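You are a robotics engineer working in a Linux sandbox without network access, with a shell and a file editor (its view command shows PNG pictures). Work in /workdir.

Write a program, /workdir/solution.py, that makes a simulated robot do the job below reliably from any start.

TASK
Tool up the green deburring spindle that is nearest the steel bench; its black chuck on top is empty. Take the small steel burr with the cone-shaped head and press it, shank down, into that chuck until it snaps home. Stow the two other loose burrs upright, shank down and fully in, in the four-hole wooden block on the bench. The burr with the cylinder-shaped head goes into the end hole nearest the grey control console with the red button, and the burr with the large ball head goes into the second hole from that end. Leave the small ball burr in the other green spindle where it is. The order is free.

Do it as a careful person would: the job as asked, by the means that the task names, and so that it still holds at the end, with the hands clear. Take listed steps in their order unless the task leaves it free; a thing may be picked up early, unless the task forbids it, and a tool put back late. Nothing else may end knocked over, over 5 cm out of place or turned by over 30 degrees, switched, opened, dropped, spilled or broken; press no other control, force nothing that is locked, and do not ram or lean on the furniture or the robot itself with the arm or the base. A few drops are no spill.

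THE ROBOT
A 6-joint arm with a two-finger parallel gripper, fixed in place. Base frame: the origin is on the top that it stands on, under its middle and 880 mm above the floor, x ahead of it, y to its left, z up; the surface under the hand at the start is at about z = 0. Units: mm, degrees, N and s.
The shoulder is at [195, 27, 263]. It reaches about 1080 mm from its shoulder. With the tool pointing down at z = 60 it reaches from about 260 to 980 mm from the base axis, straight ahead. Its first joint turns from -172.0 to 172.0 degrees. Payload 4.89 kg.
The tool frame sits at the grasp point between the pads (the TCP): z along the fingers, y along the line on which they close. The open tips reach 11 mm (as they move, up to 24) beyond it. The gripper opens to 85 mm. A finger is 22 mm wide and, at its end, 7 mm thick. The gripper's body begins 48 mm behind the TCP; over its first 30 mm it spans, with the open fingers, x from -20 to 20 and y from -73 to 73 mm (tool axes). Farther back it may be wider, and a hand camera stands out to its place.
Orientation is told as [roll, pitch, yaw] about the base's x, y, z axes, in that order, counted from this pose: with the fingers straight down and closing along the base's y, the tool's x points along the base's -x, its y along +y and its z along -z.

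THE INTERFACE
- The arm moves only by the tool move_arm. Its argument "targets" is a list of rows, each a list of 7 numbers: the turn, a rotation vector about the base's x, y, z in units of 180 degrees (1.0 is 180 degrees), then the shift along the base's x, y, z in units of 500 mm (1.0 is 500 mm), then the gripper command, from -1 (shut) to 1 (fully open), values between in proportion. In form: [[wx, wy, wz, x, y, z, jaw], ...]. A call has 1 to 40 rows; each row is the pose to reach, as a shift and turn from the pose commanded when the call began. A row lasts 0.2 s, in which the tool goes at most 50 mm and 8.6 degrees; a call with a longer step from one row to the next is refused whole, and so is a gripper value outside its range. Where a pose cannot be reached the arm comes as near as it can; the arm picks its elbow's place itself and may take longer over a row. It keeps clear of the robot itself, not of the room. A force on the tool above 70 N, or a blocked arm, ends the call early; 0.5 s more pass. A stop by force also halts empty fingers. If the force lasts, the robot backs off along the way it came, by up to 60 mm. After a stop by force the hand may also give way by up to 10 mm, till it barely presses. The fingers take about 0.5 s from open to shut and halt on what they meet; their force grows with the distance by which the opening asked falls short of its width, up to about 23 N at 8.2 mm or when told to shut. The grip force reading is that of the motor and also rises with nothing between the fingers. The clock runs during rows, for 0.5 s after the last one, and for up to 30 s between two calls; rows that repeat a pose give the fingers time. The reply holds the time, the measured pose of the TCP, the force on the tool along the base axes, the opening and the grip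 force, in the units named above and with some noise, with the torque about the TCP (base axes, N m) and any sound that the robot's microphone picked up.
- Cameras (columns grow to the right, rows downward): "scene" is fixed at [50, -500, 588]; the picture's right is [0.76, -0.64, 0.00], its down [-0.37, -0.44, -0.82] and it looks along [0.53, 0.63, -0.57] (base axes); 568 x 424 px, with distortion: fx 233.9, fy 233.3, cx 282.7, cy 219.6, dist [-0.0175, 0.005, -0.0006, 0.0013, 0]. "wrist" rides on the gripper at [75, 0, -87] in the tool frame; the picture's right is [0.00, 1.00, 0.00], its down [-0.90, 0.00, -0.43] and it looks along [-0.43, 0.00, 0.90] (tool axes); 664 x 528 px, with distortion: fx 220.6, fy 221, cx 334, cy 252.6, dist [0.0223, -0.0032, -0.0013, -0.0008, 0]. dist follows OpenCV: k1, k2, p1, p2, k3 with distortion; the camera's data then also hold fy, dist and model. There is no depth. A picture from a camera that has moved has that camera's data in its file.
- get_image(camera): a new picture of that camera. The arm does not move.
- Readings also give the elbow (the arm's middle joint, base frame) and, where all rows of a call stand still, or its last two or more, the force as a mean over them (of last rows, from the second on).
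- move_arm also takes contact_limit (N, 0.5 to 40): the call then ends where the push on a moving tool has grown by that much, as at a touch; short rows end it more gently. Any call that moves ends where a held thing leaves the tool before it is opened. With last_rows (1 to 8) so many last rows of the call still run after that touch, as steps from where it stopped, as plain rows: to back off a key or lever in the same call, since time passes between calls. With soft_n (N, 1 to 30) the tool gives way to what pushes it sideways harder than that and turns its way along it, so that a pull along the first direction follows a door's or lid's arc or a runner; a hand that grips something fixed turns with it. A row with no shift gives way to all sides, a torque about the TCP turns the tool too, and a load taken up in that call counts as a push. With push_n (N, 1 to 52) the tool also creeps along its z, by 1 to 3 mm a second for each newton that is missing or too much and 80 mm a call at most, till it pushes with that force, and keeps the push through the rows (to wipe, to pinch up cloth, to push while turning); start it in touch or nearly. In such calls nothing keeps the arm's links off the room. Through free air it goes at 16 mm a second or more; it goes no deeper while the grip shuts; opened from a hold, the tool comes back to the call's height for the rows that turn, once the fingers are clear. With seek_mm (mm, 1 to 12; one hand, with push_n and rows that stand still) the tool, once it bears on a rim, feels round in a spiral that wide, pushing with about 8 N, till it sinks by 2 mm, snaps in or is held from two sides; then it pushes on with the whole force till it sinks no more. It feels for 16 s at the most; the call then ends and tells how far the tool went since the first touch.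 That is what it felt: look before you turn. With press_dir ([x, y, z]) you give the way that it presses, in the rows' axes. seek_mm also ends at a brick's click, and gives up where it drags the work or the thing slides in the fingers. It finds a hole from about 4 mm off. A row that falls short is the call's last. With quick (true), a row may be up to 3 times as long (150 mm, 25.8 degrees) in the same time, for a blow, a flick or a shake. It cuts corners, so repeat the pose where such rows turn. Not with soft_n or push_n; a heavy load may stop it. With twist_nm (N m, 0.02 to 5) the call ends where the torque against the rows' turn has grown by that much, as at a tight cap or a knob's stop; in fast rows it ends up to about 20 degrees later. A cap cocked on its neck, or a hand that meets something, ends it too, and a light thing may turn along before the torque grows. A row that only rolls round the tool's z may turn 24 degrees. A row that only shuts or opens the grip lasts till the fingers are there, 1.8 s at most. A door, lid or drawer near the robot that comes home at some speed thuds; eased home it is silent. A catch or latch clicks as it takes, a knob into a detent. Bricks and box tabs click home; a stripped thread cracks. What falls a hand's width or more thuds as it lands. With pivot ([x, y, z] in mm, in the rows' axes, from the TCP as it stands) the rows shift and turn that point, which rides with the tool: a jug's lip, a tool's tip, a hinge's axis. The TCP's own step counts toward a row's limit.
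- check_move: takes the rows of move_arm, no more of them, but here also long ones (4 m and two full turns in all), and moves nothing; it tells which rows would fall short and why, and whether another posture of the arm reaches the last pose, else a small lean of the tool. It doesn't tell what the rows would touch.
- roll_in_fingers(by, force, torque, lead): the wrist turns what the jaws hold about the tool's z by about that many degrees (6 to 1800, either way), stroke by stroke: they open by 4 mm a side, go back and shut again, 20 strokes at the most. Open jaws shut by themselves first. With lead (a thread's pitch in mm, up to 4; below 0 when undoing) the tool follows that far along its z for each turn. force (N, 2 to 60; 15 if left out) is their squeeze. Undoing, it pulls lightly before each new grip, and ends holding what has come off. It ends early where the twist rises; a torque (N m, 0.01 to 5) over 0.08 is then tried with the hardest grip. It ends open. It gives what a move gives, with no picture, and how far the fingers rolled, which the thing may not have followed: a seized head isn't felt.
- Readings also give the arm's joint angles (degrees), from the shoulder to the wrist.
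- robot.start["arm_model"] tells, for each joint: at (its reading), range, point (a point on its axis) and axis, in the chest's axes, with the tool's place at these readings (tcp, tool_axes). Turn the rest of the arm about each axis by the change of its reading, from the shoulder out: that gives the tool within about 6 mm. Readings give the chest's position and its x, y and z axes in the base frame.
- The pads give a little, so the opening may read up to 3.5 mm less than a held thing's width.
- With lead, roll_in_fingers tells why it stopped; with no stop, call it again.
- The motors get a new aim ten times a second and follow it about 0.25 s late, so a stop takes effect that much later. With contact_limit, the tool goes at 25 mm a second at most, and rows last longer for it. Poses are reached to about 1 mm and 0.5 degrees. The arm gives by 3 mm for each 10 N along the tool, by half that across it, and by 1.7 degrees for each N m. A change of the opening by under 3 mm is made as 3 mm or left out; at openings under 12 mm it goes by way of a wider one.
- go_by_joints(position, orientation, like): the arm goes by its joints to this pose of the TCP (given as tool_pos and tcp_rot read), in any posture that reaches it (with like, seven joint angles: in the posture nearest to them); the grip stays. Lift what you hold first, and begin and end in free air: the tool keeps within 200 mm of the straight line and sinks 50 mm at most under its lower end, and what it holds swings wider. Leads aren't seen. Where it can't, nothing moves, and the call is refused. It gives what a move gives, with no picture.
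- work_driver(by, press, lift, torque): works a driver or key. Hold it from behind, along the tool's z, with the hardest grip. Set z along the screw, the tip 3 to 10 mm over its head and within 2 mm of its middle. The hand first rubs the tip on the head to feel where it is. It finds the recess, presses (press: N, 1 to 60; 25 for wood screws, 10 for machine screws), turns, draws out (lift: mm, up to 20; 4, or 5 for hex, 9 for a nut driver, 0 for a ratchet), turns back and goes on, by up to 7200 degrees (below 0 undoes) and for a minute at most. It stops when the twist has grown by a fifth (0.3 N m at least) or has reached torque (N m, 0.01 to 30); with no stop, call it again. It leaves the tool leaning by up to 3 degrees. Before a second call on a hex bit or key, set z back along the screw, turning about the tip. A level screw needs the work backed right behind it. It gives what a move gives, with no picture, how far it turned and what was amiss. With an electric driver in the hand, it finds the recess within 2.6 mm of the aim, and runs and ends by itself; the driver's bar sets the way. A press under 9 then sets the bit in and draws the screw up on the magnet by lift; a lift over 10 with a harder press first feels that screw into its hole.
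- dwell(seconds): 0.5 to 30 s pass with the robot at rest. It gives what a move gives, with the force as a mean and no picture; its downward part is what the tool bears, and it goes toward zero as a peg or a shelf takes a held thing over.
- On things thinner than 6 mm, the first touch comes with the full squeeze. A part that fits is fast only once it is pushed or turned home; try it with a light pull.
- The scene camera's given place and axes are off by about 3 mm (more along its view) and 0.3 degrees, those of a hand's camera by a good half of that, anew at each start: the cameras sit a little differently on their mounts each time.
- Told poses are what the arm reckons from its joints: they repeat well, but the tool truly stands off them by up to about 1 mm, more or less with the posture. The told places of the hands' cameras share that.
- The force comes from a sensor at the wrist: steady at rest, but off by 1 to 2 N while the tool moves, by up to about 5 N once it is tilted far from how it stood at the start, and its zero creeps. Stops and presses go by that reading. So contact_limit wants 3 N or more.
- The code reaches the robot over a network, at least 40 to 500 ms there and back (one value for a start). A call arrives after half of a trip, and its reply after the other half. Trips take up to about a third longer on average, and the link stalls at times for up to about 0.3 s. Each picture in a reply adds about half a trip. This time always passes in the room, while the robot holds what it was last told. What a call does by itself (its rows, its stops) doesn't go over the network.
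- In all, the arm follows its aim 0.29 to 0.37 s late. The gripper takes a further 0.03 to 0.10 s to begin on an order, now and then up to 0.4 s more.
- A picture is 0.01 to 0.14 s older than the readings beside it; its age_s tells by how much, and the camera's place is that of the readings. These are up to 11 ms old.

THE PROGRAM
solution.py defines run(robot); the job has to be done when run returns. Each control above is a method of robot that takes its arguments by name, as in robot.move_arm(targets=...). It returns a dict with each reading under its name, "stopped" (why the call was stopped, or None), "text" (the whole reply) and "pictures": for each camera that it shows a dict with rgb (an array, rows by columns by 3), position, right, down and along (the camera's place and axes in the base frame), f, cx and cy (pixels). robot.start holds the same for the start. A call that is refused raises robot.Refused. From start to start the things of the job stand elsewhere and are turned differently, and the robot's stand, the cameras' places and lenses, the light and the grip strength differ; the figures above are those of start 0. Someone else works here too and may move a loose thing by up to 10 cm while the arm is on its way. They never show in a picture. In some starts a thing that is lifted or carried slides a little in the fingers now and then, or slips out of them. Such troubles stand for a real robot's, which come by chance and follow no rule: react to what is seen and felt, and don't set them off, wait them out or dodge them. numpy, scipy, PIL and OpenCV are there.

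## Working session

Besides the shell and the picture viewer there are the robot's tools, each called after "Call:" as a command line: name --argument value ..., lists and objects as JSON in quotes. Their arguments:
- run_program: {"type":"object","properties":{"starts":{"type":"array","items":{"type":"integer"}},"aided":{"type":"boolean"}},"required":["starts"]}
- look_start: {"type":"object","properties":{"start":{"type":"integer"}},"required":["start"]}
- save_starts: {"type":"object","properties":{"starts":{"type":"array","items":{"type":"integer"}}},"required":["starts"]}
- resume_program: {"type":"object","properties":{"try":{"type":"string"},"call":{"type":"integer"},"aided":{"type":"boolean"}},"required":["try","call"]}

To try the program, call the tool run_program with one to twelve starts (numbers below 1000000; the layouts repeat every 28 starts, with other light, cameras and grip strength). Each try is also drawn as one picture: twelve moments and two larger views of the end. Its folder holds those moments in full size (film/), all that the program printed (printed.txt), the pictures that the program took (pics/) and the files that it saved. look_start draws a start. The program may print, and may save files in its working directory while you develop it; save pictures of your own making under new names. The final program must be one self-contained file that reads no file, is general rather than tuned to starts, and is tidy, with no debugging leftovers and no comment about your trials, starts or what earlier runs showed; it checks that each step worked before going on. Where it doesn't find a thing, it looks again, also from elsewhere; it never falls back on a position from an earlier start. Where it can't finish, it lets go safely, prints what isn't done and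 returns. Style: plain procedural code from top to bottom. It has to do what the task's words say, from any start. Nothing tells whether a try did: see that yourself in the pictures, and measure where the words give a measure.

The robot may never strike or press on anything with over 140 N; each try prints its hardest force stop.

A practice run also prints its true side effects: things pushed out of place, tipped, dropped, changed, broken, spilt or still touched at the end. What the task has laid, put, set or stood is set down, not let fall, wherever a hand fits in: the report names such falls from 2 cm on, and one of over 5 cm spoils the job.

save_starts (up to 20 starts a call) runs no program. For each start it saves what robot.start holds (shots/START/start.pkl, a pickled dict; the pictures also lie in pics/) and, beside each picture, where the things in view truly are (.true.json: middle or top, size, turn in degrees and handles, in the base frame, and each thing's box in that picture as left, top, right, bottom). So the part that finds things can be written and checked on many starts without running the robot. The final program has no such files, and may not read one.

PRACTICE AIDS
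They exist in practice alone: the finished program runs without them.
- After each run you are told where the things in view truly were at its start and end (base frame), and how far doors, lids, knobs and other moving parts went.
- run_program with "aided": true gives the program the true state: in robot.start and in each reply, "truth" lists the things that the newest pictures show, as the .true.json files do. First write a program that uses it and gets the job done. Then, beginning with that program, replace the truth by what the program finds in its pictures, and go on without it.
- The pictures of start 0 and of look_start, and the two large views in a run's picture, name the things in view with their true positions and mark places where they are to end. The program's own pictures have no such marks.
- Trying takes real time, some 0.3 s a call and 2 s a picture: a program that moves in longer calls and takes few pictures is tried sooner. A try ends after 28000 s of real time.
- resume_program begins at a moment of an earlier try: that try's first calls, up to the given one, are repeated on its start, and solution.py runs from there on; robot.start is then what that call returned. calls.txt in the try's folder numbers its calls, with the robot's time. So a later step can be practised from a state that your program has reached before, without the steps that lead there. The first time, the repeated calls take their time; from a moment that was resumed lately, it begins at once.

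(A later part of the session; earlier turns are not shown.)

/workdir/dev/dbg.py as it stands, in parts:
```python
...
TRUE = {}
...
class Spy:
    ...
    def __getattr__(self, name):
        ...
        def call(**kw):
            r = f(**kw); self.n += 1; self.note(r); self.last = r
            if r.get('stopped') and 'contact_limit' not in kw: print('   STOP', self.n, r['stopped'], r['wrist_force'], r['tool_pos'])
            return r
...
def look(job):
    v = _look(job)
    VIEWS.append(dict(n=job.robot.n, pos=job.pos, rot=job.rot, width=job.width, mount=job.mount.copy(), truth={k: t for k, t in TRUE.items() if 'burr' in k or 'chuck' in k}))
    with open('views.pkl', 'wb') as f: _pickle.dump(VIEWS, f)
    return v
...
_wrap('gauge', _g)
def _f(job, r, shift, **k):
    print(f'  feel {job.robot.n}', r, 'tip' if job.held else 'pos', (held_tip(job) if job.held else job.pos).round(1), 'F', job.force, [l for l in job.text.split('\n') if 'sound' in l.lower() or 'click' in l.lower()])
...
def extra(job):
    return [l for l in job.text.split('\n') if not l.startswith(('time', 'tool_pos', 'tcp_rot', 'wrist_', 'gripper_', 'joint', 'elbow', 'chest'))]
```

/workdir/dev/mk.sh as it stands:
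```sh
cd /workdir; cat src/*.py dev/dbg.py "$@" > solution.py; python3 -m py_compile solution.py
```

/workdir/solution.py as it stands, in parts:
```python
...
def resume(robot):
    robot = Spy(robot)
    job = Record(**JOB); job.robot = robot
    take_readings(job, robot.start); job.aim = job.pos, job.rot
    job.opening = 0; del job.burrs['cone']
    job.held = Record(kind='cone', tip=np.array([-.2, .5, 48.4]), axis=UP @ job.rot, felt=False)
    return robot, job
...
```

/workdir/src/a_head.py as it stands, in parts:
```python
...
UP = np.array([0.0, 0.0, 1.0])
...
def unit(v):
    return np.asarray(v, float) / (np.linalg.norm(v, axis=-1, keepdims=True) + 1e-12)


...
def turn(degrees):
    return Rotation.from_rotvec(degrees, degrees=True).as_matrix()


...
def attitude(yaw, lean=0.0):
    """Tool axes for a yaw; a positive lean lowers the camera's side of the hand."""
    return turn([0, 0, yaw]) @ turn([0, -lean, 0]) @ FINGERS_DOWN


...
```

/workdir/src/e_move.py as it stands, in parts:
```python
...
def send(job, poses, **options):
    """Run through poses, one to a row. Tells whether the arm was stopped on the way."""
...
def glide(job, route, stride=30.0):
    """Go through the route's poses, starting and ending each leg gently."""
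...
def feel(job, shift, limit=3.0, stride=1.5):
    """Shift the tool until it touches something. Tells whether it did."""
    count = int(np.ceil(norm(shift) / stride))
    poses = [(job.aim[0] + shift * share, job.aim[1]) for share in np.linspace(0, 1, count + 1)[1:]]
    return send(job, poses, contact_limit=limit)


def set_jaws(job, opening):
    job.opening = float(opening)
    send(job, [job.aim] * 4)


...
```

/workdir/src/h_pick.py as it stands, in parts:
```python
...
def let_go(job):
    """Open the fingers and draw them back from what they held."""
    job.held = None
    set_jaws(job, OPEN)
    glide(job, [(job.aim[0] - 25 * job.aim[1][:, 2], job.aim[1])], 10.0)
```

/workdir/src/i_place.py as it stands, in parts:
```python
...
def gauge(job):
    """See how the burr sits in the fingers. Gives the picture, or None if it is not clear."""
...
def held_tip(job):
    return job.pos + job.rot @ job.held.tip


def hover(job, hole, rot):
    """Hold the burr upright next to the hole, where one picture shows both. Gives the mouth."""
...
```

Call:
resume_program --try "012_start0" --call 37 --aided true

```text
start 0: the program ran to its end; ended at 139 s after 34 calls; force stops 0; side effects: burr cone is still touched; picture: runs/013_start0/film.png
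truly, at the start (base frame, mm): near spindle chuck middle [428.0, -44.0, 273.0], turned to 0.0 degrees (shut 0.0, open 360.0); cylinder burr middle [189.0, -300.0, 4.0], turned -90.0 degrees; fourth burr hole top [270.0, -369.0, 8.0], turned -90.0 degrees; large ball burr middle [178.0, -267.0, 23.0], turned 109.0 degrees; third burr hole top [270.0, -333.0, 8.0], turned -90.0 degrees; near spindle switch middle [219.0, -465.0, 110.0], turned to 0.0 degrees (shut 0.0, open 80.0); far spindle switch middle [219.0, -540.0, 110.0], turned to 0.0 degrees (shut 0.0, open 80.0); near brush switch middle [219.0, -615.0, 110.0], turned to 0.0 degrees (shut 0.0, open 80.0); console emergency stop button middle [300.0, -750.0, 250.0], slid to 0.0 (shut 0.0, open 6.0); cone burr middle [270.0, -261.0, 33.0], turned -90.0 degrees; far brush switch middle [219.0, -690.0, 110.0], turned to 0.0 degrees (shut 0.0, open 80.0); near spindle nose middle [428.0, -44.0, 204.0], turned to 0.0 degrees (shut -4.0, open 4.0)
truly, at the end (base frame, mm): near spindle chuck middle [428.0, -44.0, 273.0], turned to -1.9 degrees (shut 0.0, open 360.0); cylinder burr middle [189.0, -300.0, 4.0], turned -90.0 degrees; fourth burr hole top [270.0, -369.0, 8.0], turned -90.0 degrees; large ball burr middle [178.0, -267.0, 23.0], turned 109.0 degrees; third burr hole top [270.0, -333.0, 8.0], turned -90.0 degrees; cone burr middle [429.0, -44.0, 307.0], turned -80.0 degrees; near spindle nose middle [428.0, -44.0, 204.0], turned to -0.3 degrees (shut -4.0, open 4.0); far spindle chuck middle [780.0, -35.0, 267.0], turned to 0.0 degrees (shut 0.0, open 360.0); far spindle nose middle [780.0, -35.0, 201.0], turned to 0.0 degrees (shut -4.0, open 4.0); far spindle air hose middle [573.0, -104.0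, -93.0]
truly, parts that move: near spindle chuck turns from 0 (shut) to 360 (open) degrees: 0 at the start, -1.9 to 0 on the way, -1.9 at the end; near spindle switch turns from 0 (shut) to 80 (open) degrees: 0 at the start, 0 to 0 on the way, 0 at the end; far spindle switch turns from 0 (shut) to 80 (open) degrees: 0 at the start, 0 to 0 on the way, 0 at the end; near brush switch turns from 0 (shut) to 80 (open) degrees: 0 at the start, 0 to 0 on the way, 0 at the end; console emergency stop button slides from 0 (shut) to 6 (open) mm: 0 at the start, 0 to 0 on the way, 0 at the end; far brush switch turns from 0 (shut) to 80 (open) degrees: 0 at the start, 0 to 0 on the way, 0 at the end; near spindle nose turns from -4 (shut) to 4 (open) degrees: 0 at the start, -0.3 to 0 on the way, -0.3 at the end; far spindle chuck turns from 0 (shut) to 360 (open) degrees: 0 at the start, 0 to 0 on the way, 0 at the end
1.0, 100.3, 89.1, 119.9]
m cmd [0.6 0.  0. ] got [ 1.  -0.7 -0.1] rot [0. 0. 0.] [-30.0, -19.8, 0.0, 120.9, 100.4, 89.1, 119.9]
m cmd [0.8 0.  0. ] got [ 0.9 -0.7 -0.1] rot [0. 0. 0.] [-30.0, -19.8, 0.0, 120.9, 100.4, 89.1, 119.9]
m cmd [1. 0. 0.] got [ 0.9 -0.7 -0.1] rot [0. 0. 0.] [-30.0, -19.8, 0.0, 120.9, 100.4, 89.1, 119.9]
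m cmd [1. 0. 0.] got [ 0.9 -0.7 -0.1] rot [0. 0. 0.] [-30.0, -19.8, 0.0, 120.9, 100.4, 89.1, 119.9]
m cmd [0.8 0.  0. ] got [ 0.9 -0.7 -0.1] rot [0. 0. 0.] [-30.0, -19.8, 0.0, 120.9, 100.4, 89.1, 119.9]
m cmd [0.6 0.  0. ] got [ 0.9 -0.7 -0.1] rot [0. 0. 0.] [-30.0, -19.8, 0.0, 120.9, 100.4, 89.1, 119.9]
m cmd [0.4 0.  0. ] got [ 0.9 -0.7 -0.1] rot [0. 0. 0.] [-30.0, -19.8, 0.0, 120.9, 100.4, 89.1, 119.9]
m cmd [0.2 0.  0. ] got [ 0.   0.1 -0.2] rot [0. 0. 0.] [-30.0, -20.0, 0.0, 121.0, 100.3, 89.1, 119.9]
m cmd [0. 0. 0.] got [ 0.   0.1 -0.2] rot [0. 0. 0.] [-30.0, -20.0, 0.0, 121.0, 100.3, 89.1, 119.9]
m cmd [0.  0.3 0. ] got [ 0.   0.1 -0.2] rot [0. 0. 0.] [-30.0, -20.0, 0.0, 121.0, 100.3, 89.1, 119.9]
m cmd [0.  0.6 0. ] got [ 0.   0.1 -0.2] rot [0. 0. 0.] [-30.0, -20.0, 0.0, 121.0, 100.3, 89.1, 119.9]
m cmd [0.  0.9 0. ] got [ 0.   0.1 -0.2] rot [0. 0. 0.] [-30.0, -20.0, 0.0, 121.0, 100.3, 89.1, 119.9]
m cmd [0.  0.6 0. ] got [ 0.   0.1 -0.2] rot [0. 0. 0.] [-30.0, -20.0, 0.0, 121.0, 100.3, 89.1, 119.9]
m cmd [0.  0.3 0. ] got [ 0.   0.1 -0.2] rot [0. 0. 0.] [-30.0, -20.0, 0.0, 121.0, 100.3, 89.1, 119.9]
m cmd [0. 0. 0.] got [ 0.   0.1 -0.2] rot [0. 0. 0.] [-30.0, -20.0, 0.0, 121.0, 100.3, 89.1, 119.9]
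m cmd [0. 0. 3.] got [-0.1  0.1  2.7] rot [0. 0. 0.] [-30.0, -20.0, 0.0, 120.6, 99.8, 89.1, 119.9]
m cmd [0. 0. 0.] got [ 0.2 -0.1  0.3] rot [0. 0. 0.] [-30.0, -20.0, 0.0, 120.9, 100.2, 89.1, 119.9]
m cmd [0. 0. 3.] got [ 0.  -0.3  3.5] rot [0. 0. 0.] [-30.0, -20.1, 0.0, 120.5, 99.7, 89.1, 119.9]
m cmd [0. 0. 0.] got [ 0.  -0.1  0. ] rot [0. 0. 0.] [-30.0, -20.0, 0.0, 121.0, 100.3, 89.1, 119.9]
d cmd [0. 0. 0.] got [ 0.  -0.1  0. ] rot [0. 0. 0.] [-30.0, -20.0, 0.0, 121.0, 100.3, 89.1, 119.9]
[429.   -43.93 283.63]
  feel 32 True tip [428.8 -44.1 281.4] F [-0.3 -0.4  1.2] []
[429.18 -43.52 278.33] [-0.9 -1.1  6.8] None ['mean force: [-0.21, -0.21, 7.84]', 'the tool went since the first touch: [-0.2, 0.8, -3.4]'] 138.9
  gauge 34 True tip [ 0.9  0.7 46.7] tilt 3.0 w 10.4 err [ 0.1  0.2 -2. ] 2
{'name': 'cone burr', 'centre': [429.0, -44.0, 307.0], 'size': [11.0, 11.0, 50.0], 'yaw': -80.0, 'tilt': 2, 'foot_top_z': [281.0, 332.0]}
```

```bash
cd /workdir; python3 - <<'E'
s=open('dev/m4.py').read()
s=s[:s.index('def run')]
open('dev/res.py','w').write(s)
E
cat > dev/m4.py <<'E'
def state(job, tag):
    v = look(job); t = TRUE['cone burr']
    print(tag, job.robot.n, 'tip', held_tip(job).round(1), 'F', job.force, 'T', job.robot.rd['wrist_torque'], 'w', job.width, job.stopped, extra(job), t['centre'], t['tilt'], t['foot_top_z'], TRUE['near spindle nose']['now'], TRUE['near spindle chuck']['centre'])
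def run(robot):
    robot, job = resume(robot)
    gauge(job)
    mouth = np.array([428.3, -44.3, 282])
    r = job.aim[1]
    glide(job, [(mouth + 2 * UP - r @ job.held.tip, r)], 10.)
    feel(job, -5 * UP); state(job, 'touch')
    for f in (4, 6, 8, 10, 12, 15, 18):
        send(job, [job.aim] * 10, push_n=f); job.aim = job.pos, job.rot
        state(job, f'push {f}')
        if held_tip(job)[2] < 262: break
E
sed -i "s/self.last = r$/self.last = r; self.rd = r if 'wrist_torque' in r else getattr(self, 'rd', None)/" dev/dbg.py
dev/mk.sh dev/job012.py dev/res.py dev/m4.py
```

```text
(no output)
```

Call:
resume_program --try "012_start0" --call 37 --aided true

```text
start 0: the program ran to its end; ended at 108 s after 18 calls; force stops 0; side effects: burr cone is still touched; picture: runs/014_start0/film.png
truly, at the start (base frame, mm): near spindle chuck middle [428.0, -44.0, 273.0], turned to 0.0 degrees (shut 0.0, open 360.0); cylinder burr middle [189.0, -300.0, 4.0], turned -90.0 degrees; fourth burr hole top [270.0, -369.0, 8.0], turned -90.0 degrees; large ball burr middle [178.0, -267.0, 23.0], turned 109.0 degrees; third burr hole top [270.0, -333.0, 8.0], turned -90.0 degrees; near spindle switch middle [219.0, -465.0, 110.0], turned to 0.0 degrees (shut 0.0, open 80.0); far spindle switch middle [219.0, -540.0, 110.0], turned to 0.0 degrees (shut 0.0, open 80.0); near brush switch middle [219.0, -615.0, 110.0], turned to 0.0 degrees (shut 0.0, open 80.0); console emergency stop button middle [300.0, -750.0, 250.0], slid to 0.0 (shut 0.0, open 6.0); cone burr middle [270.0, -261.0, 33.0], turned -90.0 degrees; far brush switch middle [219.0, -690.0, 110.0], turned to 0.0 degrees (shut 0.0, open 80.0); near spindle nose middle [428.0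, -44.0, 204.0], turned to 0.0 degrees (shut -4.0, open 4.0)
truly, at the end (base frame, mm): near spindle chuck middle [428.0, -45.0, 273.0], turned to 10.8 degrees (shut 0.0, open 360.0); cylinder burr middle [189.0, -300.0, 4.0], turned -90.0 degrees; fourth burr hole top [270.0, -369.0, 8.0], turned -90.0 degrees; large ball burr middle [178.0, -267.0, 23.0], turned 109.0 degrees; third burr hole top [270.0, -333.0, 8.0], turned -90.0 degrees; cone burr middle [429.0, -45.0, 307.0], turned -78.0 degrees; near spindle nose middle [428.0, -45.0, 204.0], turned to 0.2 degrees (shut -4.0, open 4.0); far spindle chuck middle [780.0, -35.0, 267.0], turned to 0.0 degrees (shut 0.0, open 360.0); far spindle nose middle [780.0, -35.0, 201.0], turned to 0.0 degrees (shut -4.0, open 4.0); far spindle air hose middle [573.0, -104.0, -93.0]
truly, parts that move: near spindle chuck turns from 0 (shut) to 360 (open) degrees: 0 at the start, 0 to 10.8 on the way, 10.8 at the end; near spindle switch turns from 0 (shut) to 80 (open) degrees: 0 at the start, 0 to 0 on the way, 0 at the end; far spindle switch turns from 0 (shut) to 80 (open) degrees: 0 at the start, 0 to 0 on the way, 0 at the end; near brush switch turns from 0 (shut) to 80 (open) degrees: 0 at the start, 0 to 0 on the way, 0 at the end; console emergency stop button slides from 0 (shut) to 6 (open) mm: 0 at the start, 0 to 0 on the way, 0 at the end; far brush switch turns from 0 (shut) to 80 (open) degrees: 0 at the start, 0 to 0 on the way, 0 at the end; near spindle nose turns from -4 (shut) to 4 (open) degrees: 0 at the start, 0 to 0.2 on the way, 0.2 at the end; far spindle chuck turns from 0 (shut) to 360 (open) degrees: 0 at the start, 0 to 0 on the way, 0 at the end
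  gauge 1 True tip [-0.2  0.4 48.4] tilt 0.2 w 10.9 err [ 0.4 -0.2  0. ] 1
  feel 3 True tip [428.5 -44.8 281.4] F [ 0.2 -0.6  0.5] []
touch 4 tip [428.5 -44.8 281.4] F [ 0.2 -0.6  0.5] T [0.09, 0.03, -0.01] w 10.9 stopped in row 4: the force on the tool changed by as much as was asked; the commanded pose now lies on the row's line, as far along as the tool got ["stopped in row 4: the force on the tool changed by as much as was asked; the commanded pose now lies on the row's line, as far along as the tool got"] [429.0, -45.0, 307.0] 1 [281.0, 332.0] 0.0 [428.0, -45.0, 273.0]
push 4 6 tip [428.8 -44.9 281.4] F [-0.4 -0.4  5.2] T [0.08, -0.02, -0.02] w 10.9 None ['mean force: [-0.16, -0.53, 3.93]'] [429.0, -45.0, 307.0] 1 [281.0, 332.0] 0.1 [428.0, -45.0, 273.0]
push 6 8 tip [428.6 -45.1 281.4] F [-0.2 -0.2  5.8] T [0.13, -0.02, -0.02] w 10.9 None ['mean force: [-0.27, -0.39, 5.57]'] [429.0, -45.0, 307.0] 1 [281.0, 332.0] 0.2 [428.0, -45.0, 273.0]
push 8 10 tip [428.6 -44.9 281.4] F [-0.2 -0.3  8.1] T [0.06, -0.03, -0.01] w 10.9 None ['mean force: [-0.39, -0.18, 7.73]'] [429.0, -45.0, 307.0] 1 [281.0, 332.0] 0.1 [428.0, -45.0, 273.0]
push 10 12 tip [429.  -44.8 281.4] F [-0.8 -0.4 10.3] T [0.06, -0.04, -0.01] w 10.9 None ['mean force: [-0.6, -0.15, 9.68]'] [429.0, -45.0, 307.0] 1 [281.0, 332.0] 0.1 [428.0, -45.0, 273.0]
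push 12 14 tip [429.  -45.  281.3] F [-0.6 -0.1 12.7] T [0.07, -0.03, -0.01] w 10.9 None ['mean force: [-0.56, -0.15, 11.68]'] [429.0, -45.0, 307.0] 1 [281.0, 332.0] 0.1 [428.0, -45.0, 273.0]
push 15 16 tip [429.3 -45.1 279.8] F [-0.8  0.1 14.5] T [0.04, -0.06, -0.02] w 10.4 None ['mean force: [-0.75, -0.09, 13.68]'] [429.0, -45.0, 307.0] 1 [281.0, 332.0] 0.2 [428.0, -45.0, 273.0]
push 18 18 tip [429.1 -44.6 274.4] F [-0.1  0.3 14.8] T [0.01, 0.04, 0.0] w 10.4 None ['mean force: [-0.54, 0.21, 14.66]'] [429.0, -45.0, 307.0] 1 [281.0, 332.0] 0.2 [428.0, -45.0, 273.0]
```

```bash
cd /workdir/runs/014_start0/pics; ls *.png | tr '\n' ' '; python3 - <<'E'
import cv2,glob,numpy as np
fs=sorted(glob.glob('*wrist.png'))
ims=[]
for f in [fs[-9],fs[-8],fs[-5],fs[-1]]:
    im=cv2.imread(f)[225:295,310:360].astype(np.float32)
    im=np.clip(255*(im/140)**.7,0,255).astype(np.uint8)
    ims.append(cv2.resize(im,None,fx=8,fy=8,interpolation=cv2.INTER_CUBIC))
cv2.imwrite('/tmp/a.png',np.hstack(ims))
E
```

```text
050_wrist.png 054_wrist.png 056_wrist.png 059_wrist.png 061_wrist.png 064_wrist.png 066_wrist.png 069_wrist.png 071_wrist.png 
```

View /tmp/a.png

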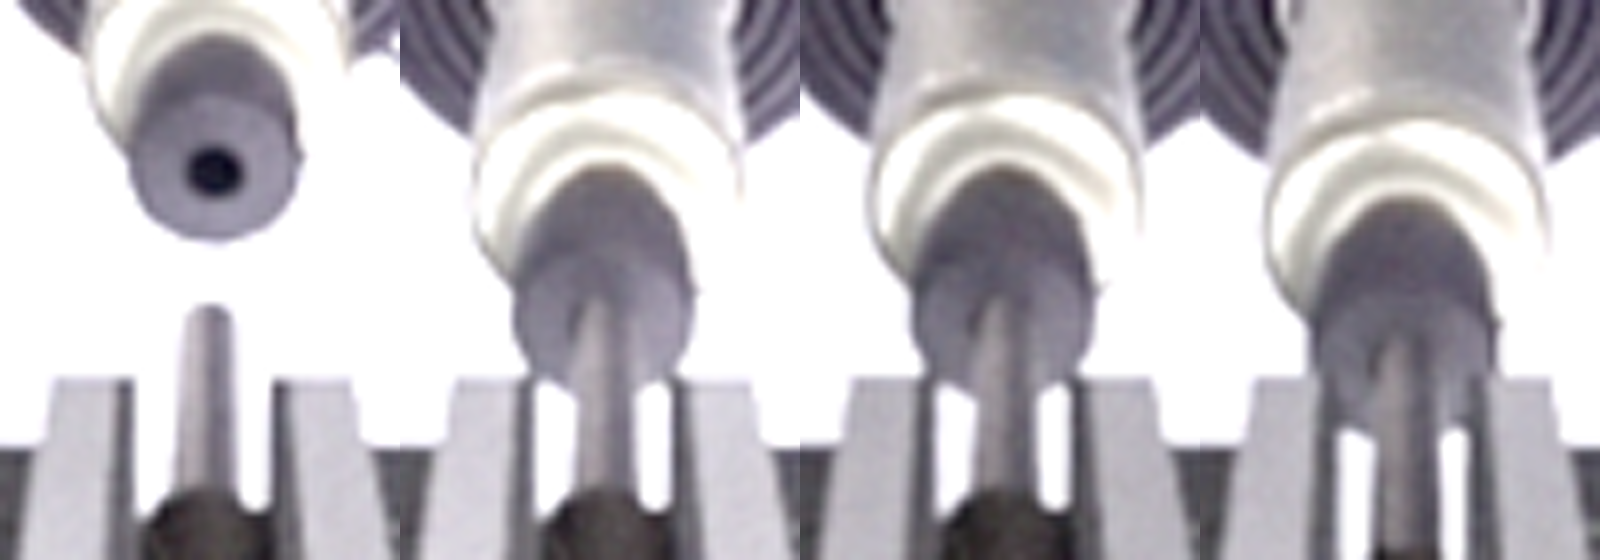

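```bash
cd /workdir; cat > dev/m4.py <<'E'
def run(robot):
    robot, job = resume(robot)
    gauge(job)
    mouth = np.array([428.4, -44.3, 282])
    r0 = job.aim[1]
    r = turn(-25 * r0[:, 1]) @ r0
    low = unit((r @ job.held.axis) * [1, 1, 0])
    glide(job, [(mouth + 8 * UP - r @ job.held.tip, r)], 10.)
    side = np.cross(UP, low)
    for d, s in [(d, 0) for d in (3, 2, 1, .5, 0, -.5, -1, -2, -3, -4, -5, -6, -8)] + [(-1, s) for s in (-2, -1, 1, 2)]:
        glide(job, [(mouth + 4 * UP + d * low + s * side - r @ job.held.tip, r)], 10.)
        send(job, [(job.aim[0] - z * UP, r) for z in np.arange(.5, 7, .5)], contact_limit=2.5)
        t = held_tip(job) - mouth
        print(f'{t @ low:5.1f} {t @ side:5.1f} z {t[2]:5.2f}', job.force, job.stopped is not None)
        glide(job, [(job.aim[0] + 6 * UP, r)], 10.)
    glide(job, [(mouth + 14 * UP + 10 * r0[:, 0] * -1 - r0 @ job.held.tip, r0)], 10.)
    gauge(job)
E
dev/mk.sh dev/job012.py dev/res.py dev/m4.py
```

```text
(no output)
```

Call:
resume_program --try "012_start0" --call 37 --aided true

```text
start 0: the program ran to its end; ended at 181 s after 55 calls; force stops 0; side effects: burr cone is still touched; picture: runs/015_start0/film.png
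truly, at the start (base frame, mm): near spindle chuck middle [428.0, -44.0, 273.0], turned to 0.0 degrees (shut 0.0, open 360.0); cylinder burr middle [189.0, -300.0, 4.0], turned -90.0 degrees; fourth burr hole top [270.0, -369.0, 8.0], turned -90.0 degrees; large ball burr middle [178.0, -267.0, 23.0], turned 109.0 degrees; third burr hole top [270.0, -333.0, 8.0], turned -90.0 degrees; near spindle switch middle [219.0, -465.0, 110.0], turned to 0.0 degrees (shut 0.0, open 80.0); far spindle switch middle [219.0, -540.0, 110.0], turned to 0.0 degrees (shut 0.0, open 80.0); near brush switch middle [219.0, -615.0, 110.0], turned to 0.0 degrees (shut 0.0, open 80.0); console emergency stop button middle [300.0, -750.0, 250.0], slid to 0.0 (shut 0.0, open 6.0); cone burr middle [270.0, -261.0, 33.0], turned -90.0 degrees; far brush switch middle [219.0, -690.0, 110.0], turned to 0.0 degrees (shut 0.0, open 80.0); near spindle nose middle [428.0, -44.0, 204.0], turned to 0.0 degrees (shut -4.0, open 4.0)
truly, at the end (base frame, mm): near spindle chuck middle [428.0, -45.0, 273.0], turned to 0.0 degrees (shut 0.0, open 360.0); cylinder burr middle [189.0, -300.0, 4.0], turned -90.0 degrees; fourth burr hole top [270.0, -369.0, 8.0], turned -90.0 degrees; large ball burr middle [178.0, -267.0, 23.0], turned 109.0 degrees; third burr hole top [270.0, -333.0, 8.0], turned -90.0 degrees; cone burr middle [419.0, -49.0, 320.0], turned -75.0 degrees; near spindle nose middle [428.0, -45.0, 204.0], turned to 0.0 degrees (shut -4.0, open 4.0); far spindle chuck middle [780.0, -35.0, 267.0], turned to 0.0 degrees (shut 0.0, open 360.0); far spindle nose middle [780.0, -35.0, 201.0], turned to 0.0 degrees (shut -4.0, open 4.0)
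truly, parts that move: near spindle chuck turns from 0 (shut) to 360 (open) degrees: 0 at the start, -0.1 to 0 on the way, 0 at the end; near spindle switch turns from 0 (shut) to 80 (open) degrees: 0 at the start, 0 to 0 on the way, 0 at the end; far spindle switch turns from 0 (shut) to 80 (open) degrees: 0 at the start, 0 to 0 on the way, 0 at the end; near brush switch turns from 0 (shut) to 80 (open) degrees: 0 at the start, 0 to 0 on the way, 0 at the end; console emergency stop button slides from 0 (shut) to 6 (open) mm: 0 at the start, 0 to 0 on the way, 0 at the end; far brush switch turns from 0 (shut) to 80 (open) degrees: 0 at the start, 0 to 0 on the way, 0 at the end; near spindle nose turns from -4 (shut) to 4 (open) degrees: 0 at the start, 0 to 0.2 on the way, 0 at the end; far spindle chuck turns from 0 (shut) to 360 (open) degrees: 0 at the start, 0 to 0 on the way, 0 at the end
  gauge 1 True tip [-0.2  0.4 48.4] tilt 0.2 w 10.9 err [ 0.4 -0.2  0. ] 1
  2.5  -0.8 z  0.78 [ 0.2 -1.2  0.7] True
  2.6   0.3 z  0.91 [-0.4 -0.7  1.2] True
  0.7  -0.1 z  0.75 [-0.5 -1.1  0.7] True
  0.3   0.1 z  0.85 [-0.3 -0.9  1.3] True
 -0.3   0.4 z -1.42 [-0.6 -1.   0.7] True
 -0.0  -0.1 z -1.26 [-1.  -0.2  0.6] True
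 -1.0  -0.6 z  0.04 [ 0.  -1.2  0.7] True
 -2.4   0.0 z -0.12 [-0.1 -0.9  1.1] True
 -2.7   1.0 z -0.02 [ 0.  -0.8  1. ] True
 -4.2  -1.3 z  0.48 [0.1 0.1 1.7] True
 -4.9   0.6 z  0.04 [-0.2 -1.5  1.1] True
 -6.4  -0.4 z  0.18 [ 0.  -1.3  1.1] True
 -7.7   0.0 z  0.44 [ 0.  -1.2  1.3] True
 -0.7  -1.8 z  0.28 [-0.1 -0.7  0.7] True
 -1.3  -1.1 z  0.11 [ 0.1 -0.9  0.8] True
 -0.9   0.8 z -1.08 [ 0.2 -1.2  1.2] True
 -1.0   1.6 z -0.33 [ 0.  -0.8  1.4] True
  gauge 55 True tip [-2.4  0.9 48.6] tilt 3.6 w 10.4 err [ 0.3 -0.3  0.3] 4
```

```bash
cd /workdir; cat > dev/m4.py <<'E'
def state(job, tag):
    v = look(job); t = TRUE['cone burr']
    print(tag, job.robot.n, 'tip', held_tip(job).round(1) if job.held else job.pos, 'F', job.force, 'w', job.width, extra(job), t['centre'], t['tilt'], t['foot_top_z'], TRUE['near spindle nose']['now'])
def tilt_in(job, mouth, r0, lean=12, push=2.5, back=1.2, fore=1.0):
    low = unit(r0[:, 0] * [1, 1, 0]); about = np.cross(UP, low)
    def pose(d, z, a):
        r = turn(a * about) @ r0
        return mouth + d * low + z * UP - r @ job.held.tip, r
    glide(job, [pose(-back, 3, lean)], 10.)
    zero = job.force[2]
    feel(job, -6 * UP, 2.5, 1.0)
    z = (held_tip(job) - mouth)[2]
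    rows = [pose(d, z, lean) for d in np.linspace(-back, fore, 6)] + [pose(fore * (1 - s * s), z, lean * (1 - s)) for s in np.linspace(0, 1, 10)] + [pose(0, z, 0)] * 4
    send(job, rows, push_n=push + zero, press_dir=[0, 0, -1]); job.aim = job.pos, job.rot
    return z, (held_tip(job) - mouth)
def run(robot):
    robot, job = resume(robot)
    hole = Record(mouth=np.array([428.5, -44.2, 281.6]), depth=18, radius=3.0, berth=17)
    r = job.aim[1]
    rng = np.random.default_rng(1)
    for i in range(8):
        mouth = hover(job, hole, r); r = job.aim[1]
        e = np.r_[rng.normal(0, .5, 2), 0] * (i > 0)
        z, t = tilt_in(job, mouth + e, r)
        print('try', e, f'{z:.1f}', t.round(1), job.force)
        if i == 0: state(job, 'in')
        if i < 7: glide(job, [(job.aim[0] + (8 - t[2]) * UP, job.aim[1])], 8.)
    for f in (4, 6, 8, 10, 12, 14):
        send(job, [job.aim] * 8, push_n=f); job.aim = job.pos, job.rot
        state(job, f'push {f}')
    let_go(job); state(job, 'free')
E
dev/mk.sh dev/job012.py dev/res.py dev/m4.py
```

```text
(no output)
```

Call:
resume_program --try "012_start0" --call 37 --aided true

```text
start 0: the program crashed; ended at 89 s after 4 calls; force stops 0; side effects: burr cone is still touched; picture: runs/016_start0/film.png
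truly, at the start (base frame, mm): near spindle chuck middle [428.0, -44.0, 273.0], turned to 0.0 degrees (shut 0.0, open 360.0); cylinder burr middle [189.0, -300.0, 4.0], turned -90.0 degrees; fourth burr hole top [270.0, -369.0, 8.0], turned -90.0 degrees; large ball burr middle [178.0, -267.0, 23.0], turned 109.0 degrees; third burr hole top [270.0, -333.0, 8.0], turned -90.0 degrees; near spindle switch middle [219.0, -465.0, 110.0], turned to 0.0 degrees (shut 0.0, open 80.0); far spindle switch middle [219.0, -540.0, 110.0], turned to 0.0 degrees (shut 0.0, open 80.0); near brush switch middle [219.0, -615.0, 110.0], turned to 0.0 degrees (shut 0.0, open 80.0); console emergency stop button middle [300.0, -750.0, 250.0], slid to 0.0 (shut 0.0, open 6.0); cone burr middle [270.0, -261.0, 33.0], turned -90.0 degrees; far brush switch middle [219.0, -690.0, 110.0], turned to 0.0 degrees (shut 0.0, open 80.0); near spindle nose middle [428.0, -44.0, 204.0], turned to 0.0 degrees (shut -4.0, open 4.0)
truly, at the end (base frame, mm): near spindle chuck middle [428.0, -45.0, 273.0], turned to -0.0 degrees (shut 0.0, open 360.0); cylinder burr middle [189.0, -300.0, 4.0], turned -90.0 degrees; fourth burr hole top [270.0, -369.0, 8.0], turned -90.0 degrees; large ball burr middle [178.0, -267.0, 23.0], turned 109.0 degrees; third burr hole top [270.0, -333.0, 8.0], turned -90.0 degrees; cone burr middle [432.0, -42.0, 306.0], turned -89.0 degrees; near spindle nose middle [428.0, -45.0, 204.0], turned to 0.1 degrees (shut -4.0, open 4.0); far spindle chuck middle [780.0, -35.0, 267.0], turned to 0.0 degrees (shut 0.0, open 360.0); far spindle nose middle [780.0, -35.0, 201.0], turned to 0.0 degrees (shut -4.0, open 4.0); far spindle air hose middle [573.0, -104.0,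 -93.0]
truly, parts that move: near spindle chuck turns from 0 (shut) to 360 (open) degrees: 0 at the start, 0 to 0 on the way, -0 at the end; near spindle switch turns from 0 (shut) to 80 (open) degrees: 0 at the start, 0 to 0 on the way, 0 at the end; far spindle switch turns from 0 (shut) to 80 (open) degrees: 0 at the start, 0 to 0 on the way, 0 at the end; near brush switch turns from 0 (shut) to 80 (open) degrees: 0 at the start, 0 to 0 on the way, 0 at the end; console emergency stop button slides from 0 (shut) to 6 (open) mm: 0 at the start, 0 to 0 on the way, 0 at the end; far brush switch turns from 0 (shut) to 80 (open) degrees: 0 at the start, 0 to 0 on the way, 0 at the end; near spindle nose turns from -4 (shut) to 4 (open) degrees: 0 at the start, 0 to 0.1 on the way, 0.1 at the end; far spindle chuck turns from 0 (shut) to 360 (open) degrees: 0 at the start, 0 to 0 on the way, 0 at the end
  gauge 2 True tip [-0.1  0.5 48.5] tilt 0.3 w 10.9 err [-0.3  0.  -0.1] 1
  hover 2 [-0.47  0.12  0.  ]
Traceback (most recent call last):
  File "solution.py", line 1367, in run
    z, t = tilt_in(job, mouth + e, r)
           ~~~~~~~^^^^^^^^^^^^^^^^^^^
  File "solution.py", line 1354, in tilt_in
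    feel(job, -6 * UP, 2.5, 1.0)
    ~~~~^^^^^^^^^^^^^^^^^^^^^^^^
  File "solution.py", line 1313, in g
    r = f(job, *a, **k); after(job, r, *a, **k); return r
                         ~~~~~^^^^^^^^^^^^^^^^^
TypeError: _f() takes 3 positional arguments but 5 were given
```

```bash
cd /workdir; head -24 $(ls -d runs/* | tail -1)/printed.txt
```

```text
  gauge 2 True tip [-0.1  0.5 48.5] tilt 0.3 w 10.9 err [-0.3  0.  -0.1] 1
  hover 2 [-0.47  0.12  0.  ]
Traceback (most recent call last):
  File "solution.py", line 1367, in run
    z, t = tilt_in(job, mouth + e, r)
           ~~~~~~~^^^^^^^^^^^^^^^^^^^
  File "solution.py", line 1354, in tilt_in
    feel(job, -6 * UP, 2.5, 1.0)
    ~~~~^^^^^^^^^^^^^^^^^^^^^^^^
  File "solution.py", line 1313, in g
    r = f(job, *a, **k); after(job, r, *a, **k); return r
                         ~~~~~^^^^^^^^^^^^^^^^^
TypeError: _f() takes 3 positional arguments but 5 were given
```

```bash
cd /workdir; sed -i 's/def _f(job, r, shift, \*\*k)/def _f(job, r, *a, **k)/' dev/dbg.py; dev/mk.sh dev/job012.py dev/res.py dev/m4.py
```

```text
(no output)
```

Call:
resume_program --try "012_start0" --call 37 --aided true

```text
start 0: the program ran to its end; ended at 203 s after 75 calls; force stops 0; side effects: none; picture: runs/017_start0/film.png
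truly, at the start (base frame, mm): near spindle chuck middle [428.0, -44.0, 273.0], turned to 0.0 degrees (shut 0.0, open 360.0); cylinder burr middle [189.0, -300.0, 4.0], turned -90.0 degrees; fourth burr hole top [270.0, -369.0, 8.0], turned -90.0 degrees; large ball burr middle [178.0, -267.0, 23.0], turned 109.0 degrees; third burr hole top [270.0, -333.0, 8.0], turned -90.0 degrees; near spindle switch middle [219.0, -465.0, 110.0], turned to 0.0 degrees (shut 0.0, open 80.0); far spindle switch middle [219.0, -540.0, 110.0], turned to 0.0 degrees (shut 0.0, open 80.0); near brush switch middle [219.0, -615.0, 110.0], turned to 0.0 degrees (shut 0.0, open 80.0); console emergency stop button middle [300.0, -750.0, 250.0], slid to 0.0 (shut 0.0, open 6.0); cone burr middle [270.0, -261.0, 33.0], turned -90.0 degrees; far brush switch middle [219.0, -690.0, 110.0], turned to 0.0 degrees (shut 0.0, open 80.0); near spindle nose middle [428.0, -44.0, 204.0], turned to 0.0 degrees (shut -4.0, open 4.0)
truly, at the end (base frame, mm): near spindle chuck middle [428.0, -45.0, 273.0], turned to 1.1 degrees (shut 0.0, open 360.0); cylinder burr middle [189.0, -300.0, 4.0], turned -90.0 degrees; fourth burr hole top [270.0, -369.0, 8.0], turned -90.0 degrees; large ball burr middle [178.0, -267.0, 23.0], turned 109.0 degrees; third burr hole top [270.0, -333.0, 8.0], turned -90.0 degrees; cone burr middle [428.0, -45.0, 290.0], turned -75.0 degrees; near spindle nose middle [428.0, -45.0, 204.0], turned to 0.0 degrees (shut -4.0, open 4.0); far spindle chuck middle [780.0, -35.0, 267.0], turned to 0.0 degrees (shut 0.0, open 360.0); far spindle nose middle [780.0, -35.0, 201.0], turned to 0.0 degrees (shut -4.0, open 4.0)
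truly, parts that move: near spindle chuck turns from 0 (shut) to 360 (open) degrees: 0 at the start, -3.1 to 1.1 on the way, 1.1 at the end; near spindle switch turns from 0 (shut) to 80 (open) degrees: 0 at the start, 0 to 0 on the way, 0 at the end; far spindle switch turns from 0 (shut) to 80 (open) degrees: 0 at the start, 0 to 0 on the way, 0 at the end; near brush switch turns from 0 (shut) to 80 (open) degrees: 0 at the start, 0 to 0 on the way, 0 at the end; console emergency stop button slides from 0 (shut) to 6 (open) mm: 0 at the start, 0 to 0 on the way, 0 at the end; far brush switch turns from 0 (shut) to 80 (open) degrees: 0 at the start, 0 to 0 on the way, 0 at the end; near spindle nose turns from -4 (shut) to 4 (open) degrees: 0 at the start, -0.8 to 0.3 on the way, 0 at the end; far spindle chuck turns from 0 (shut) to 360 (open) degrees: 0 at the start, 0 to 0 on the way, 0 at the end
[427.8 -44.9 282. ] F [-0.3 -0.5  0.5] []
try [0.45 0.22 0.  ] 0.4 [-0.3 -0.2 -5.7] [ 0.2 -0.1 -0.1]
  gauge 25 True tip [-3.8  1.  48.5] tilt 1.2 w 10.9 err [-0.4  0.2 -0.2] 1
  hover 25 [-0.42 -0.07  0.  ]
  feel 27 True tip [426.1 -44.4 281.6] F [ 0.2 -0.5  0.8] []
try [-0.27  0.29  0.  ] 0.0 [ 0.9  0.3 -3.9] [0.3 0.4 3. ]
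  gauge 31 True tip [-5.2  1.3 48.6] tilt 2.7 w 10.9 err [-0.2 -0.3 -0.6] 3
  gauge 33 True tip [-5.3  1.4 48.4] tilt 0.1 w 10.9 err [-0.2 -0.6 -1. ] 0
  hover 33 [-0.36 -0.29  0.  ]
  feel 35 True tip [427.  -45.6 281.3] F [-0.5 -0.1  0.6] []
try [0.18 0.15 0.  ] -0.3 [ 0.3  0.2 -4.7] [0.6 1.  2.4]
  gauge 39 True tip [-6.6  1.9 48.7] tilt 2.1 w 10.4 err [-0.   0.3 -1. ] 2
  gauge 41 True tip [-6.7  1.7 48.6] tilt 0.3 w 10.4 err [-0.5  0.2 -1.5] 0
  hover 41 [-0.2  -0.06  0.  ]
  feel 43 True tip [426.8 -44.3 280.9] F [ 0.3 -0.5  0.9] []
try [0.01 0.27 0.  ] -0.7 [ 0.6 -0.  -6.1] [-0.2  0.3  2.9]
  gauge 47 True tip [-8.1  1.9 48.6] tilt 2.5 w 10.4 err [-0.9 -0.1 -1.8] 3
  gauge 49 True tip [-8.2  1.7 48.8] tilt 0.3 w 10.4 err [-0.8 -0.5 -1.3] 1
  hover 49 [-0.14 -0.03  0.  ]
  feel 51 True tip [426.6 -45.1 280.3] F [-0.5 -0.3  0.6] []
try [-0.37 -0.08  0.  ] -1.3 [ 0.2  0.2 -1.8] [0.1 0.7 3.3]
  gauge 55 True tip [-10.1   2.4  48.5] tilt 3.4 w 10.4 err [-0.4 -0.5 -1.8] 3
  gauge 57 True tip [-10.3   2.7  48.4] tilt 0.2 w 10.4 err [-0.4  0.  -1.5] 0
  hover 57 [-0.2  -0.35  0.  ]
  feel 59 True tip [427.  -44.8 280. ] F [ 0.6 -0.7  0.4] []
try [-0.24  0.3   0.  ] -1.6 [-0.2 -0.2 -6.6] [-0.3  0.4 -0.2]
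push 4 62 tip [428.8 -43.5 270.3] F [-0.5 -0.4  2.1] w 10.4 ['mean force: [-0.07, -0.14, 1.71]'] [429.0, -44.0, 297.0] 2 [272.0, 322.0] -0.2
push 6 64 tip [429.1 -43.  268.5] F [-0.9 -1.6  4. ] w 10.4 ['mean force: [-0.8, -1.05, 4.1]'] [430.0, -43.0, 295.0] 2 [270.0, 321.0] -0.4
push 8 66 tip [429.8 -42.4 265.4] F [-2.  -1.6  4.4] w 10.4 ['mean force: [-1.72, -1.42, 4.96]'] [430.0, -43.0, 293.0] 2 [268.0, 318.0] -0.6
push 10 68 tip [430.6 -42.2 261.7] F [-2.9 -1.9  7.3] w 10.4 ['mean force: [-2.56, -1.79, 6.15]'] [431.0, -43.0, 290.0] 2 [264.0, 315.0] -0.7
push 12 70 tip [431.5 -41.9 260.7] F [-3.2 -2.2  9.6] w 10.4 ['mean force: [-2.94, -2.02, 10.16]'] [431.0, -42.0, 290.0] 2 [264.0, 315.0] -0.8
push 14 72 tip [431.9 -41.6 259.2] F [-3.5 -2.3 13.2] w 10.4 ['mean force: [-2.96, -2.28, 11.94]'] [431.0, -42.0, 289.0] 2 [264.0, 315.0] -0.8
free 75 tip [424.3 -48.  328.3] F [0.2 0.6 0.2] w 24.0 [] [428.0, -45.0, 290.0] 0 [265.0, 315.0] 0.0
```

```bash
cd /workdir; grep -E "^(try|in )" $(ls -d runs/* | tail -1)/printed.txt
```

```text
try [0. 0. 0.] -0.1 [ 0.5  0.1 -5. ] [0.  0.1 0.7]
in 6 tip [428.6 -44.  276.6] F [0.  0.1 0.7] w 10.9 ['mean force: [0.13, 0.1, 0.48]'] [428.0, -44.0, 302.0] 1 [276.0, 327.0] 0.1
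try [ 0.17 -0.65  0.  ] -0.3 [-0.3  0.3 -0.7] [-0.1  0.8  3.1]
try [0.45 0.22 0.  ] 0.4 [-0.3 -0.2 -5.7] [ 0.2 -0.1 -0.1]
try [-0.27  0.29  0.  ] 0.0 [ 0.9  0.3 -3.9] [0.3 0.4 3. ]
try [0.18 0.15 0.  ] -0.3 [ 0.3  0.2 -4.7] [0.6 1.  2.4]
try [0.01 0.27 0.  ] -0.7 [ 0.6 -0.  -6.1] [-0.2  0.3  2.9]
try [-0.37 -0.08  0.  ] -1.3 [ 0.2  0.2 -1.8] [0.1 0.7 3.3]
try [-0.24  0.3   0.  ] -1.6 [-0.2 -0.2 -6.6] [-0.3  0.4 -0.2]
```

```bash
cd /workdir; tail -4 runs/017_start0/calls.txt; cat > dev/m5.py <<'E'
def state(job, tag):
    v = look(job); t = TRUE['cone burr']
    print(tag, job.robot.n, job.pos, 'F', job.force, 'w', job.width, extra(job), t['centre'], t['tilt'], t['foot_top_z'], TRUE['near spindle nose']['now'])
def run(robot):
    robot, job = resume(robot); job.held = None; job.opening = 24
    r = attitude(-150); c = np.array([428.1, -44.2, 0])
    def pull():
        glide(job, [(c + 345 * UP, r)], 10.); set_jaws(job, 24)
        glide(job, [(c + (298.6 + 15) * UP, r)], 10.); set_jaws(job, 0)
        for i in range(3):
            send(job, [(job.aim[0] + 1 * UP, r)] * 3); state(job, 'pull')
        glide(job, [(c + (298.6 + 15) * UP, r)], 10.); set_jaws(job, 24)
        glide(job, [(c + 345 * UP, r)], 10.)
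    pull()
    set_jaws(job, 0)
    glide(job, [(c + 345 * UP + 3.5 * r[:, 1], r)], 10.)
    feel(job, -15 * UP)
    for f in (6, 12, 16, 20, 25, 30, 35):
        send(job, [job.aim] * 8, push_n=f); job.aim = job.pos, job.rot
        state(job, f'push {f}')
    pull()
E
dev/mk.sh dev/job012.py dev/res.py dev/m5.py
```

```text
109 198.7 s get_image
110 201.4 s move_arm
111 203.4 s move_arm
112 203.4 s get_image
```

Call:
resume_program --try "017_start0" --call 111 --aided true

```text
start 0: the program ran to its end; ended at 259 s after 43 calls; force stops 0; side effects: burr cone tipped; picture: runs/018_start0/film.png
truly, at the start (base frame, mm): near spindle chuck middle [428.0, -44.0, 273.0], turned to 0.0 degrees (shut 0.0, open 360.0); cylinder burr middle [189.0, -300.0, 4.0], turned -90.0 degrees; fourth burr hole top [270.0, -369.0, 8.0], turned -90.0 degrees; large ball burr middle [178.0, -267.0, 23.0], turned 109.0 degrees; third burr hole top [270.0, -333.0, 8.0], turned -90.0 degrees; near spindle switch middle [219.0, -465.0, 110.0], turned to 0.0 degrees (shut 0.0, open 80.0); far spindle switch middle [219.0, -540.0, 110.0], turned to 0.0 degrees (shut 0.0, open 80.0); near brush switch middle [219.0, -615.0, 110.0], turned to 0.0 degrees (shut 0.0, open 80.0); console emergency stop button middle [300.0, -750.0, 250.0], slid to 0.0 (shut 0.0, open 6.0); cone burr middle [270.0, -261.0, 33.0], turned -90.0 degrees; far brush switch middle [219.0, -690.0, 110.0], turned to 0.0 degrees (shut 0.0, open 80.0); near spindle nose middle [428.0, -44.0, 204.0], turned to 0.0 degrees (shut -4.0, open 4.0)
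truly, at the end (base frame, mm): near spindle chuck middle [428.0, -45.0, 273.0], turned to -5.2 degrees (shut 0.0, open 360.0); cylinder burr middle [189.0, -300.0, 4.0], turned -90.0 degrees; fourth burr hole top [270.0, -369.0, 8.0], turned -90.0 degrees; large ball burr middle [178.0, -267.0, 23.0], turned 109.0 degrees; third burr hole top [270.0, -333.0, 8.0], turned -90.0 degrees; near spindle nose middle [428.0, -45.0, 204.0], turned to 0.0 degrees (shut -4.0, open 4.0); far spindle chuck middle [780.0, -35.0, 267.0], turned to 0.0 degrees (shut 0.0, open 360.0); far spindle nose middle [780.0, -35.0, 201.0], turned to 0.0 degrees (shut -4.0, open 4.0); cone burr middle [137.0, -70.0, 5.0], turned 92.0 degrees
truly, parts that move: near spindle chuck turns from 0 (shut) to 360 (open) degrees: 0 at the start, -6.5 to 0.2 on the way, -5.2 at the end; near spindle switch turns from 0 (shut) to 80 (open) degrees: 0 at the start, 0 to 0 on the way, 0 at the end; far spindle switch turns from 0 (shut) to 80 (open) degrees: 0 at the start, 0 to 0 on the way, 0 at the end; near brush switch turns from 0 (shut) to 80 (open) degrees: 0 at the start, 0 to 0 on the way, 0 at the end; console emergency stop button slides from 0 (shut) to 6 (open) mm: 0 at the start, 0 to 0 on the way, 0 at the end; far brush switch turns from 0 (shut) to 80 (open) degrees: 0 at the start, 0 to 0 on the way, 0 at the end; near spindle nose turns from -4 (shut) to 4 (open) degrees: 0 at the start, -0.1 to 0.4 on the way, 0 at the end; far spindle chuck turns from 0 (shut) to 360 (open) degrees: 0 at the start, 0 to 0 on the way, 0 at the end
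pull 6 [428.1 -44.2 314.5] F [-0.1  0.   0. ] w 0.0 ['mean force: [-0.1, -0.2, 0.05]'] [137.0, -70.0, 5.0] 86 [-4.0, 13.0] -0.0
pull 8 [428.2 -44.2 315.6] F [ 0.1 -0.1 -0.3] w 0.0 ['mean force: [-0.09, -0.25, -0.09]'] [137.0, -70.0, 5.0] 86 [-4.0, 13.0] -0.0
pull 10 [428.3 -44.4 316.5] F [-0.1  0.   0.1] w 0.0 ['mean force: [-0.21, -0.01, 0.03]'] [137.0, -70.0, 5.0] 86 [-4.0, 13.0] -0.0
  feel 16 False pos [429.7 -47.  330.6] F [-0.3 -0.2  0.5] []
push 6 18 [429.8 -47.1 315.3] F [-0.4 -0.2  0.8] w 0.0 ['mean force: [-0.15, -0.31, 0.5]'] [137.0, -70.0, 5.0] 86 [-4.0, 13.0] -0.0
push 12 20 [430.2 -47.2 305.6] F [-0.6 -0.2 11.6] w 0.0 ['mean force: [-0.32, -0.16, 8.25]'] [137.0, -70.0, 5.0] 86 [-4.0, 13.0] 0.1
push 16 22 [430.3 -47.2 305.5] F [-0.3 -0.3 14. ] w 0.0 ['mean force: [-0.61, -0.11, 15.24]'] [137.0, -70.0, 5.0] 86 [-4.0, 13.0] 0.1
push 20 24 [430.5 -47.3 305.5] F [-0.7 -0.2 19.1] w 0.0 ['mean force: [-0.71, -0.22, 19.11]'] [137.0, -70.0, 5.0] 86 [-4.0, 13.0] 0.1
push 25 26 [430.7 -47.5 305.5] F [-1.  -0.1 26.6] w 0.0 ['mean force: [-1.36, 0.06, 24.77]'] [137.0, -70.0, 5.0] 86 [-4.0, 13.0] 0.2
push 30 28 [431.4 -47.9 305.4] F [-1.8  0.4 31.6] w 0.0 ['mean force: [-1.6, 0.07, 29.75]'] [137.0, -70.0, 5.0] 86 [-4.0, 13.0] 0.4
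push 35 30 [431.4 -47.9 305.4] F [-2.   0.2 36.6] w 0.0 ['mean force: [-1.86, 0.19, 34.76]'] [137.0, -70.0, 5.0] 86 [-4.0, 13.0] 0.4
pull 36 [427.9 -44.1 314.3] F [-0.4 -0.2  0.8] w 0.0 ['mean force: [-0.49, -0.17, 0.78]'] [137.0, -70.0, 5.0] 86 [-4.0, 13.0] 0.0
pull 38 [428.2 -44.1 315.2] F [-0.5 -0.2  0.3] w 0.0 ['mean force: [-0.58, -0.06, 0.35]'] [137.0, -70.0, 5.0] 86 [-4.0, 13.0] 0.0
pull 40 [428.1 -44.2 316.1] F [-0.8 -0.2  0.2] w 0.0 ['mean force: [-0.76, -0.01, 0.24]'] [137.0, -70.0, 5.0] 86 [-4.0, 13.0] 0.0
```

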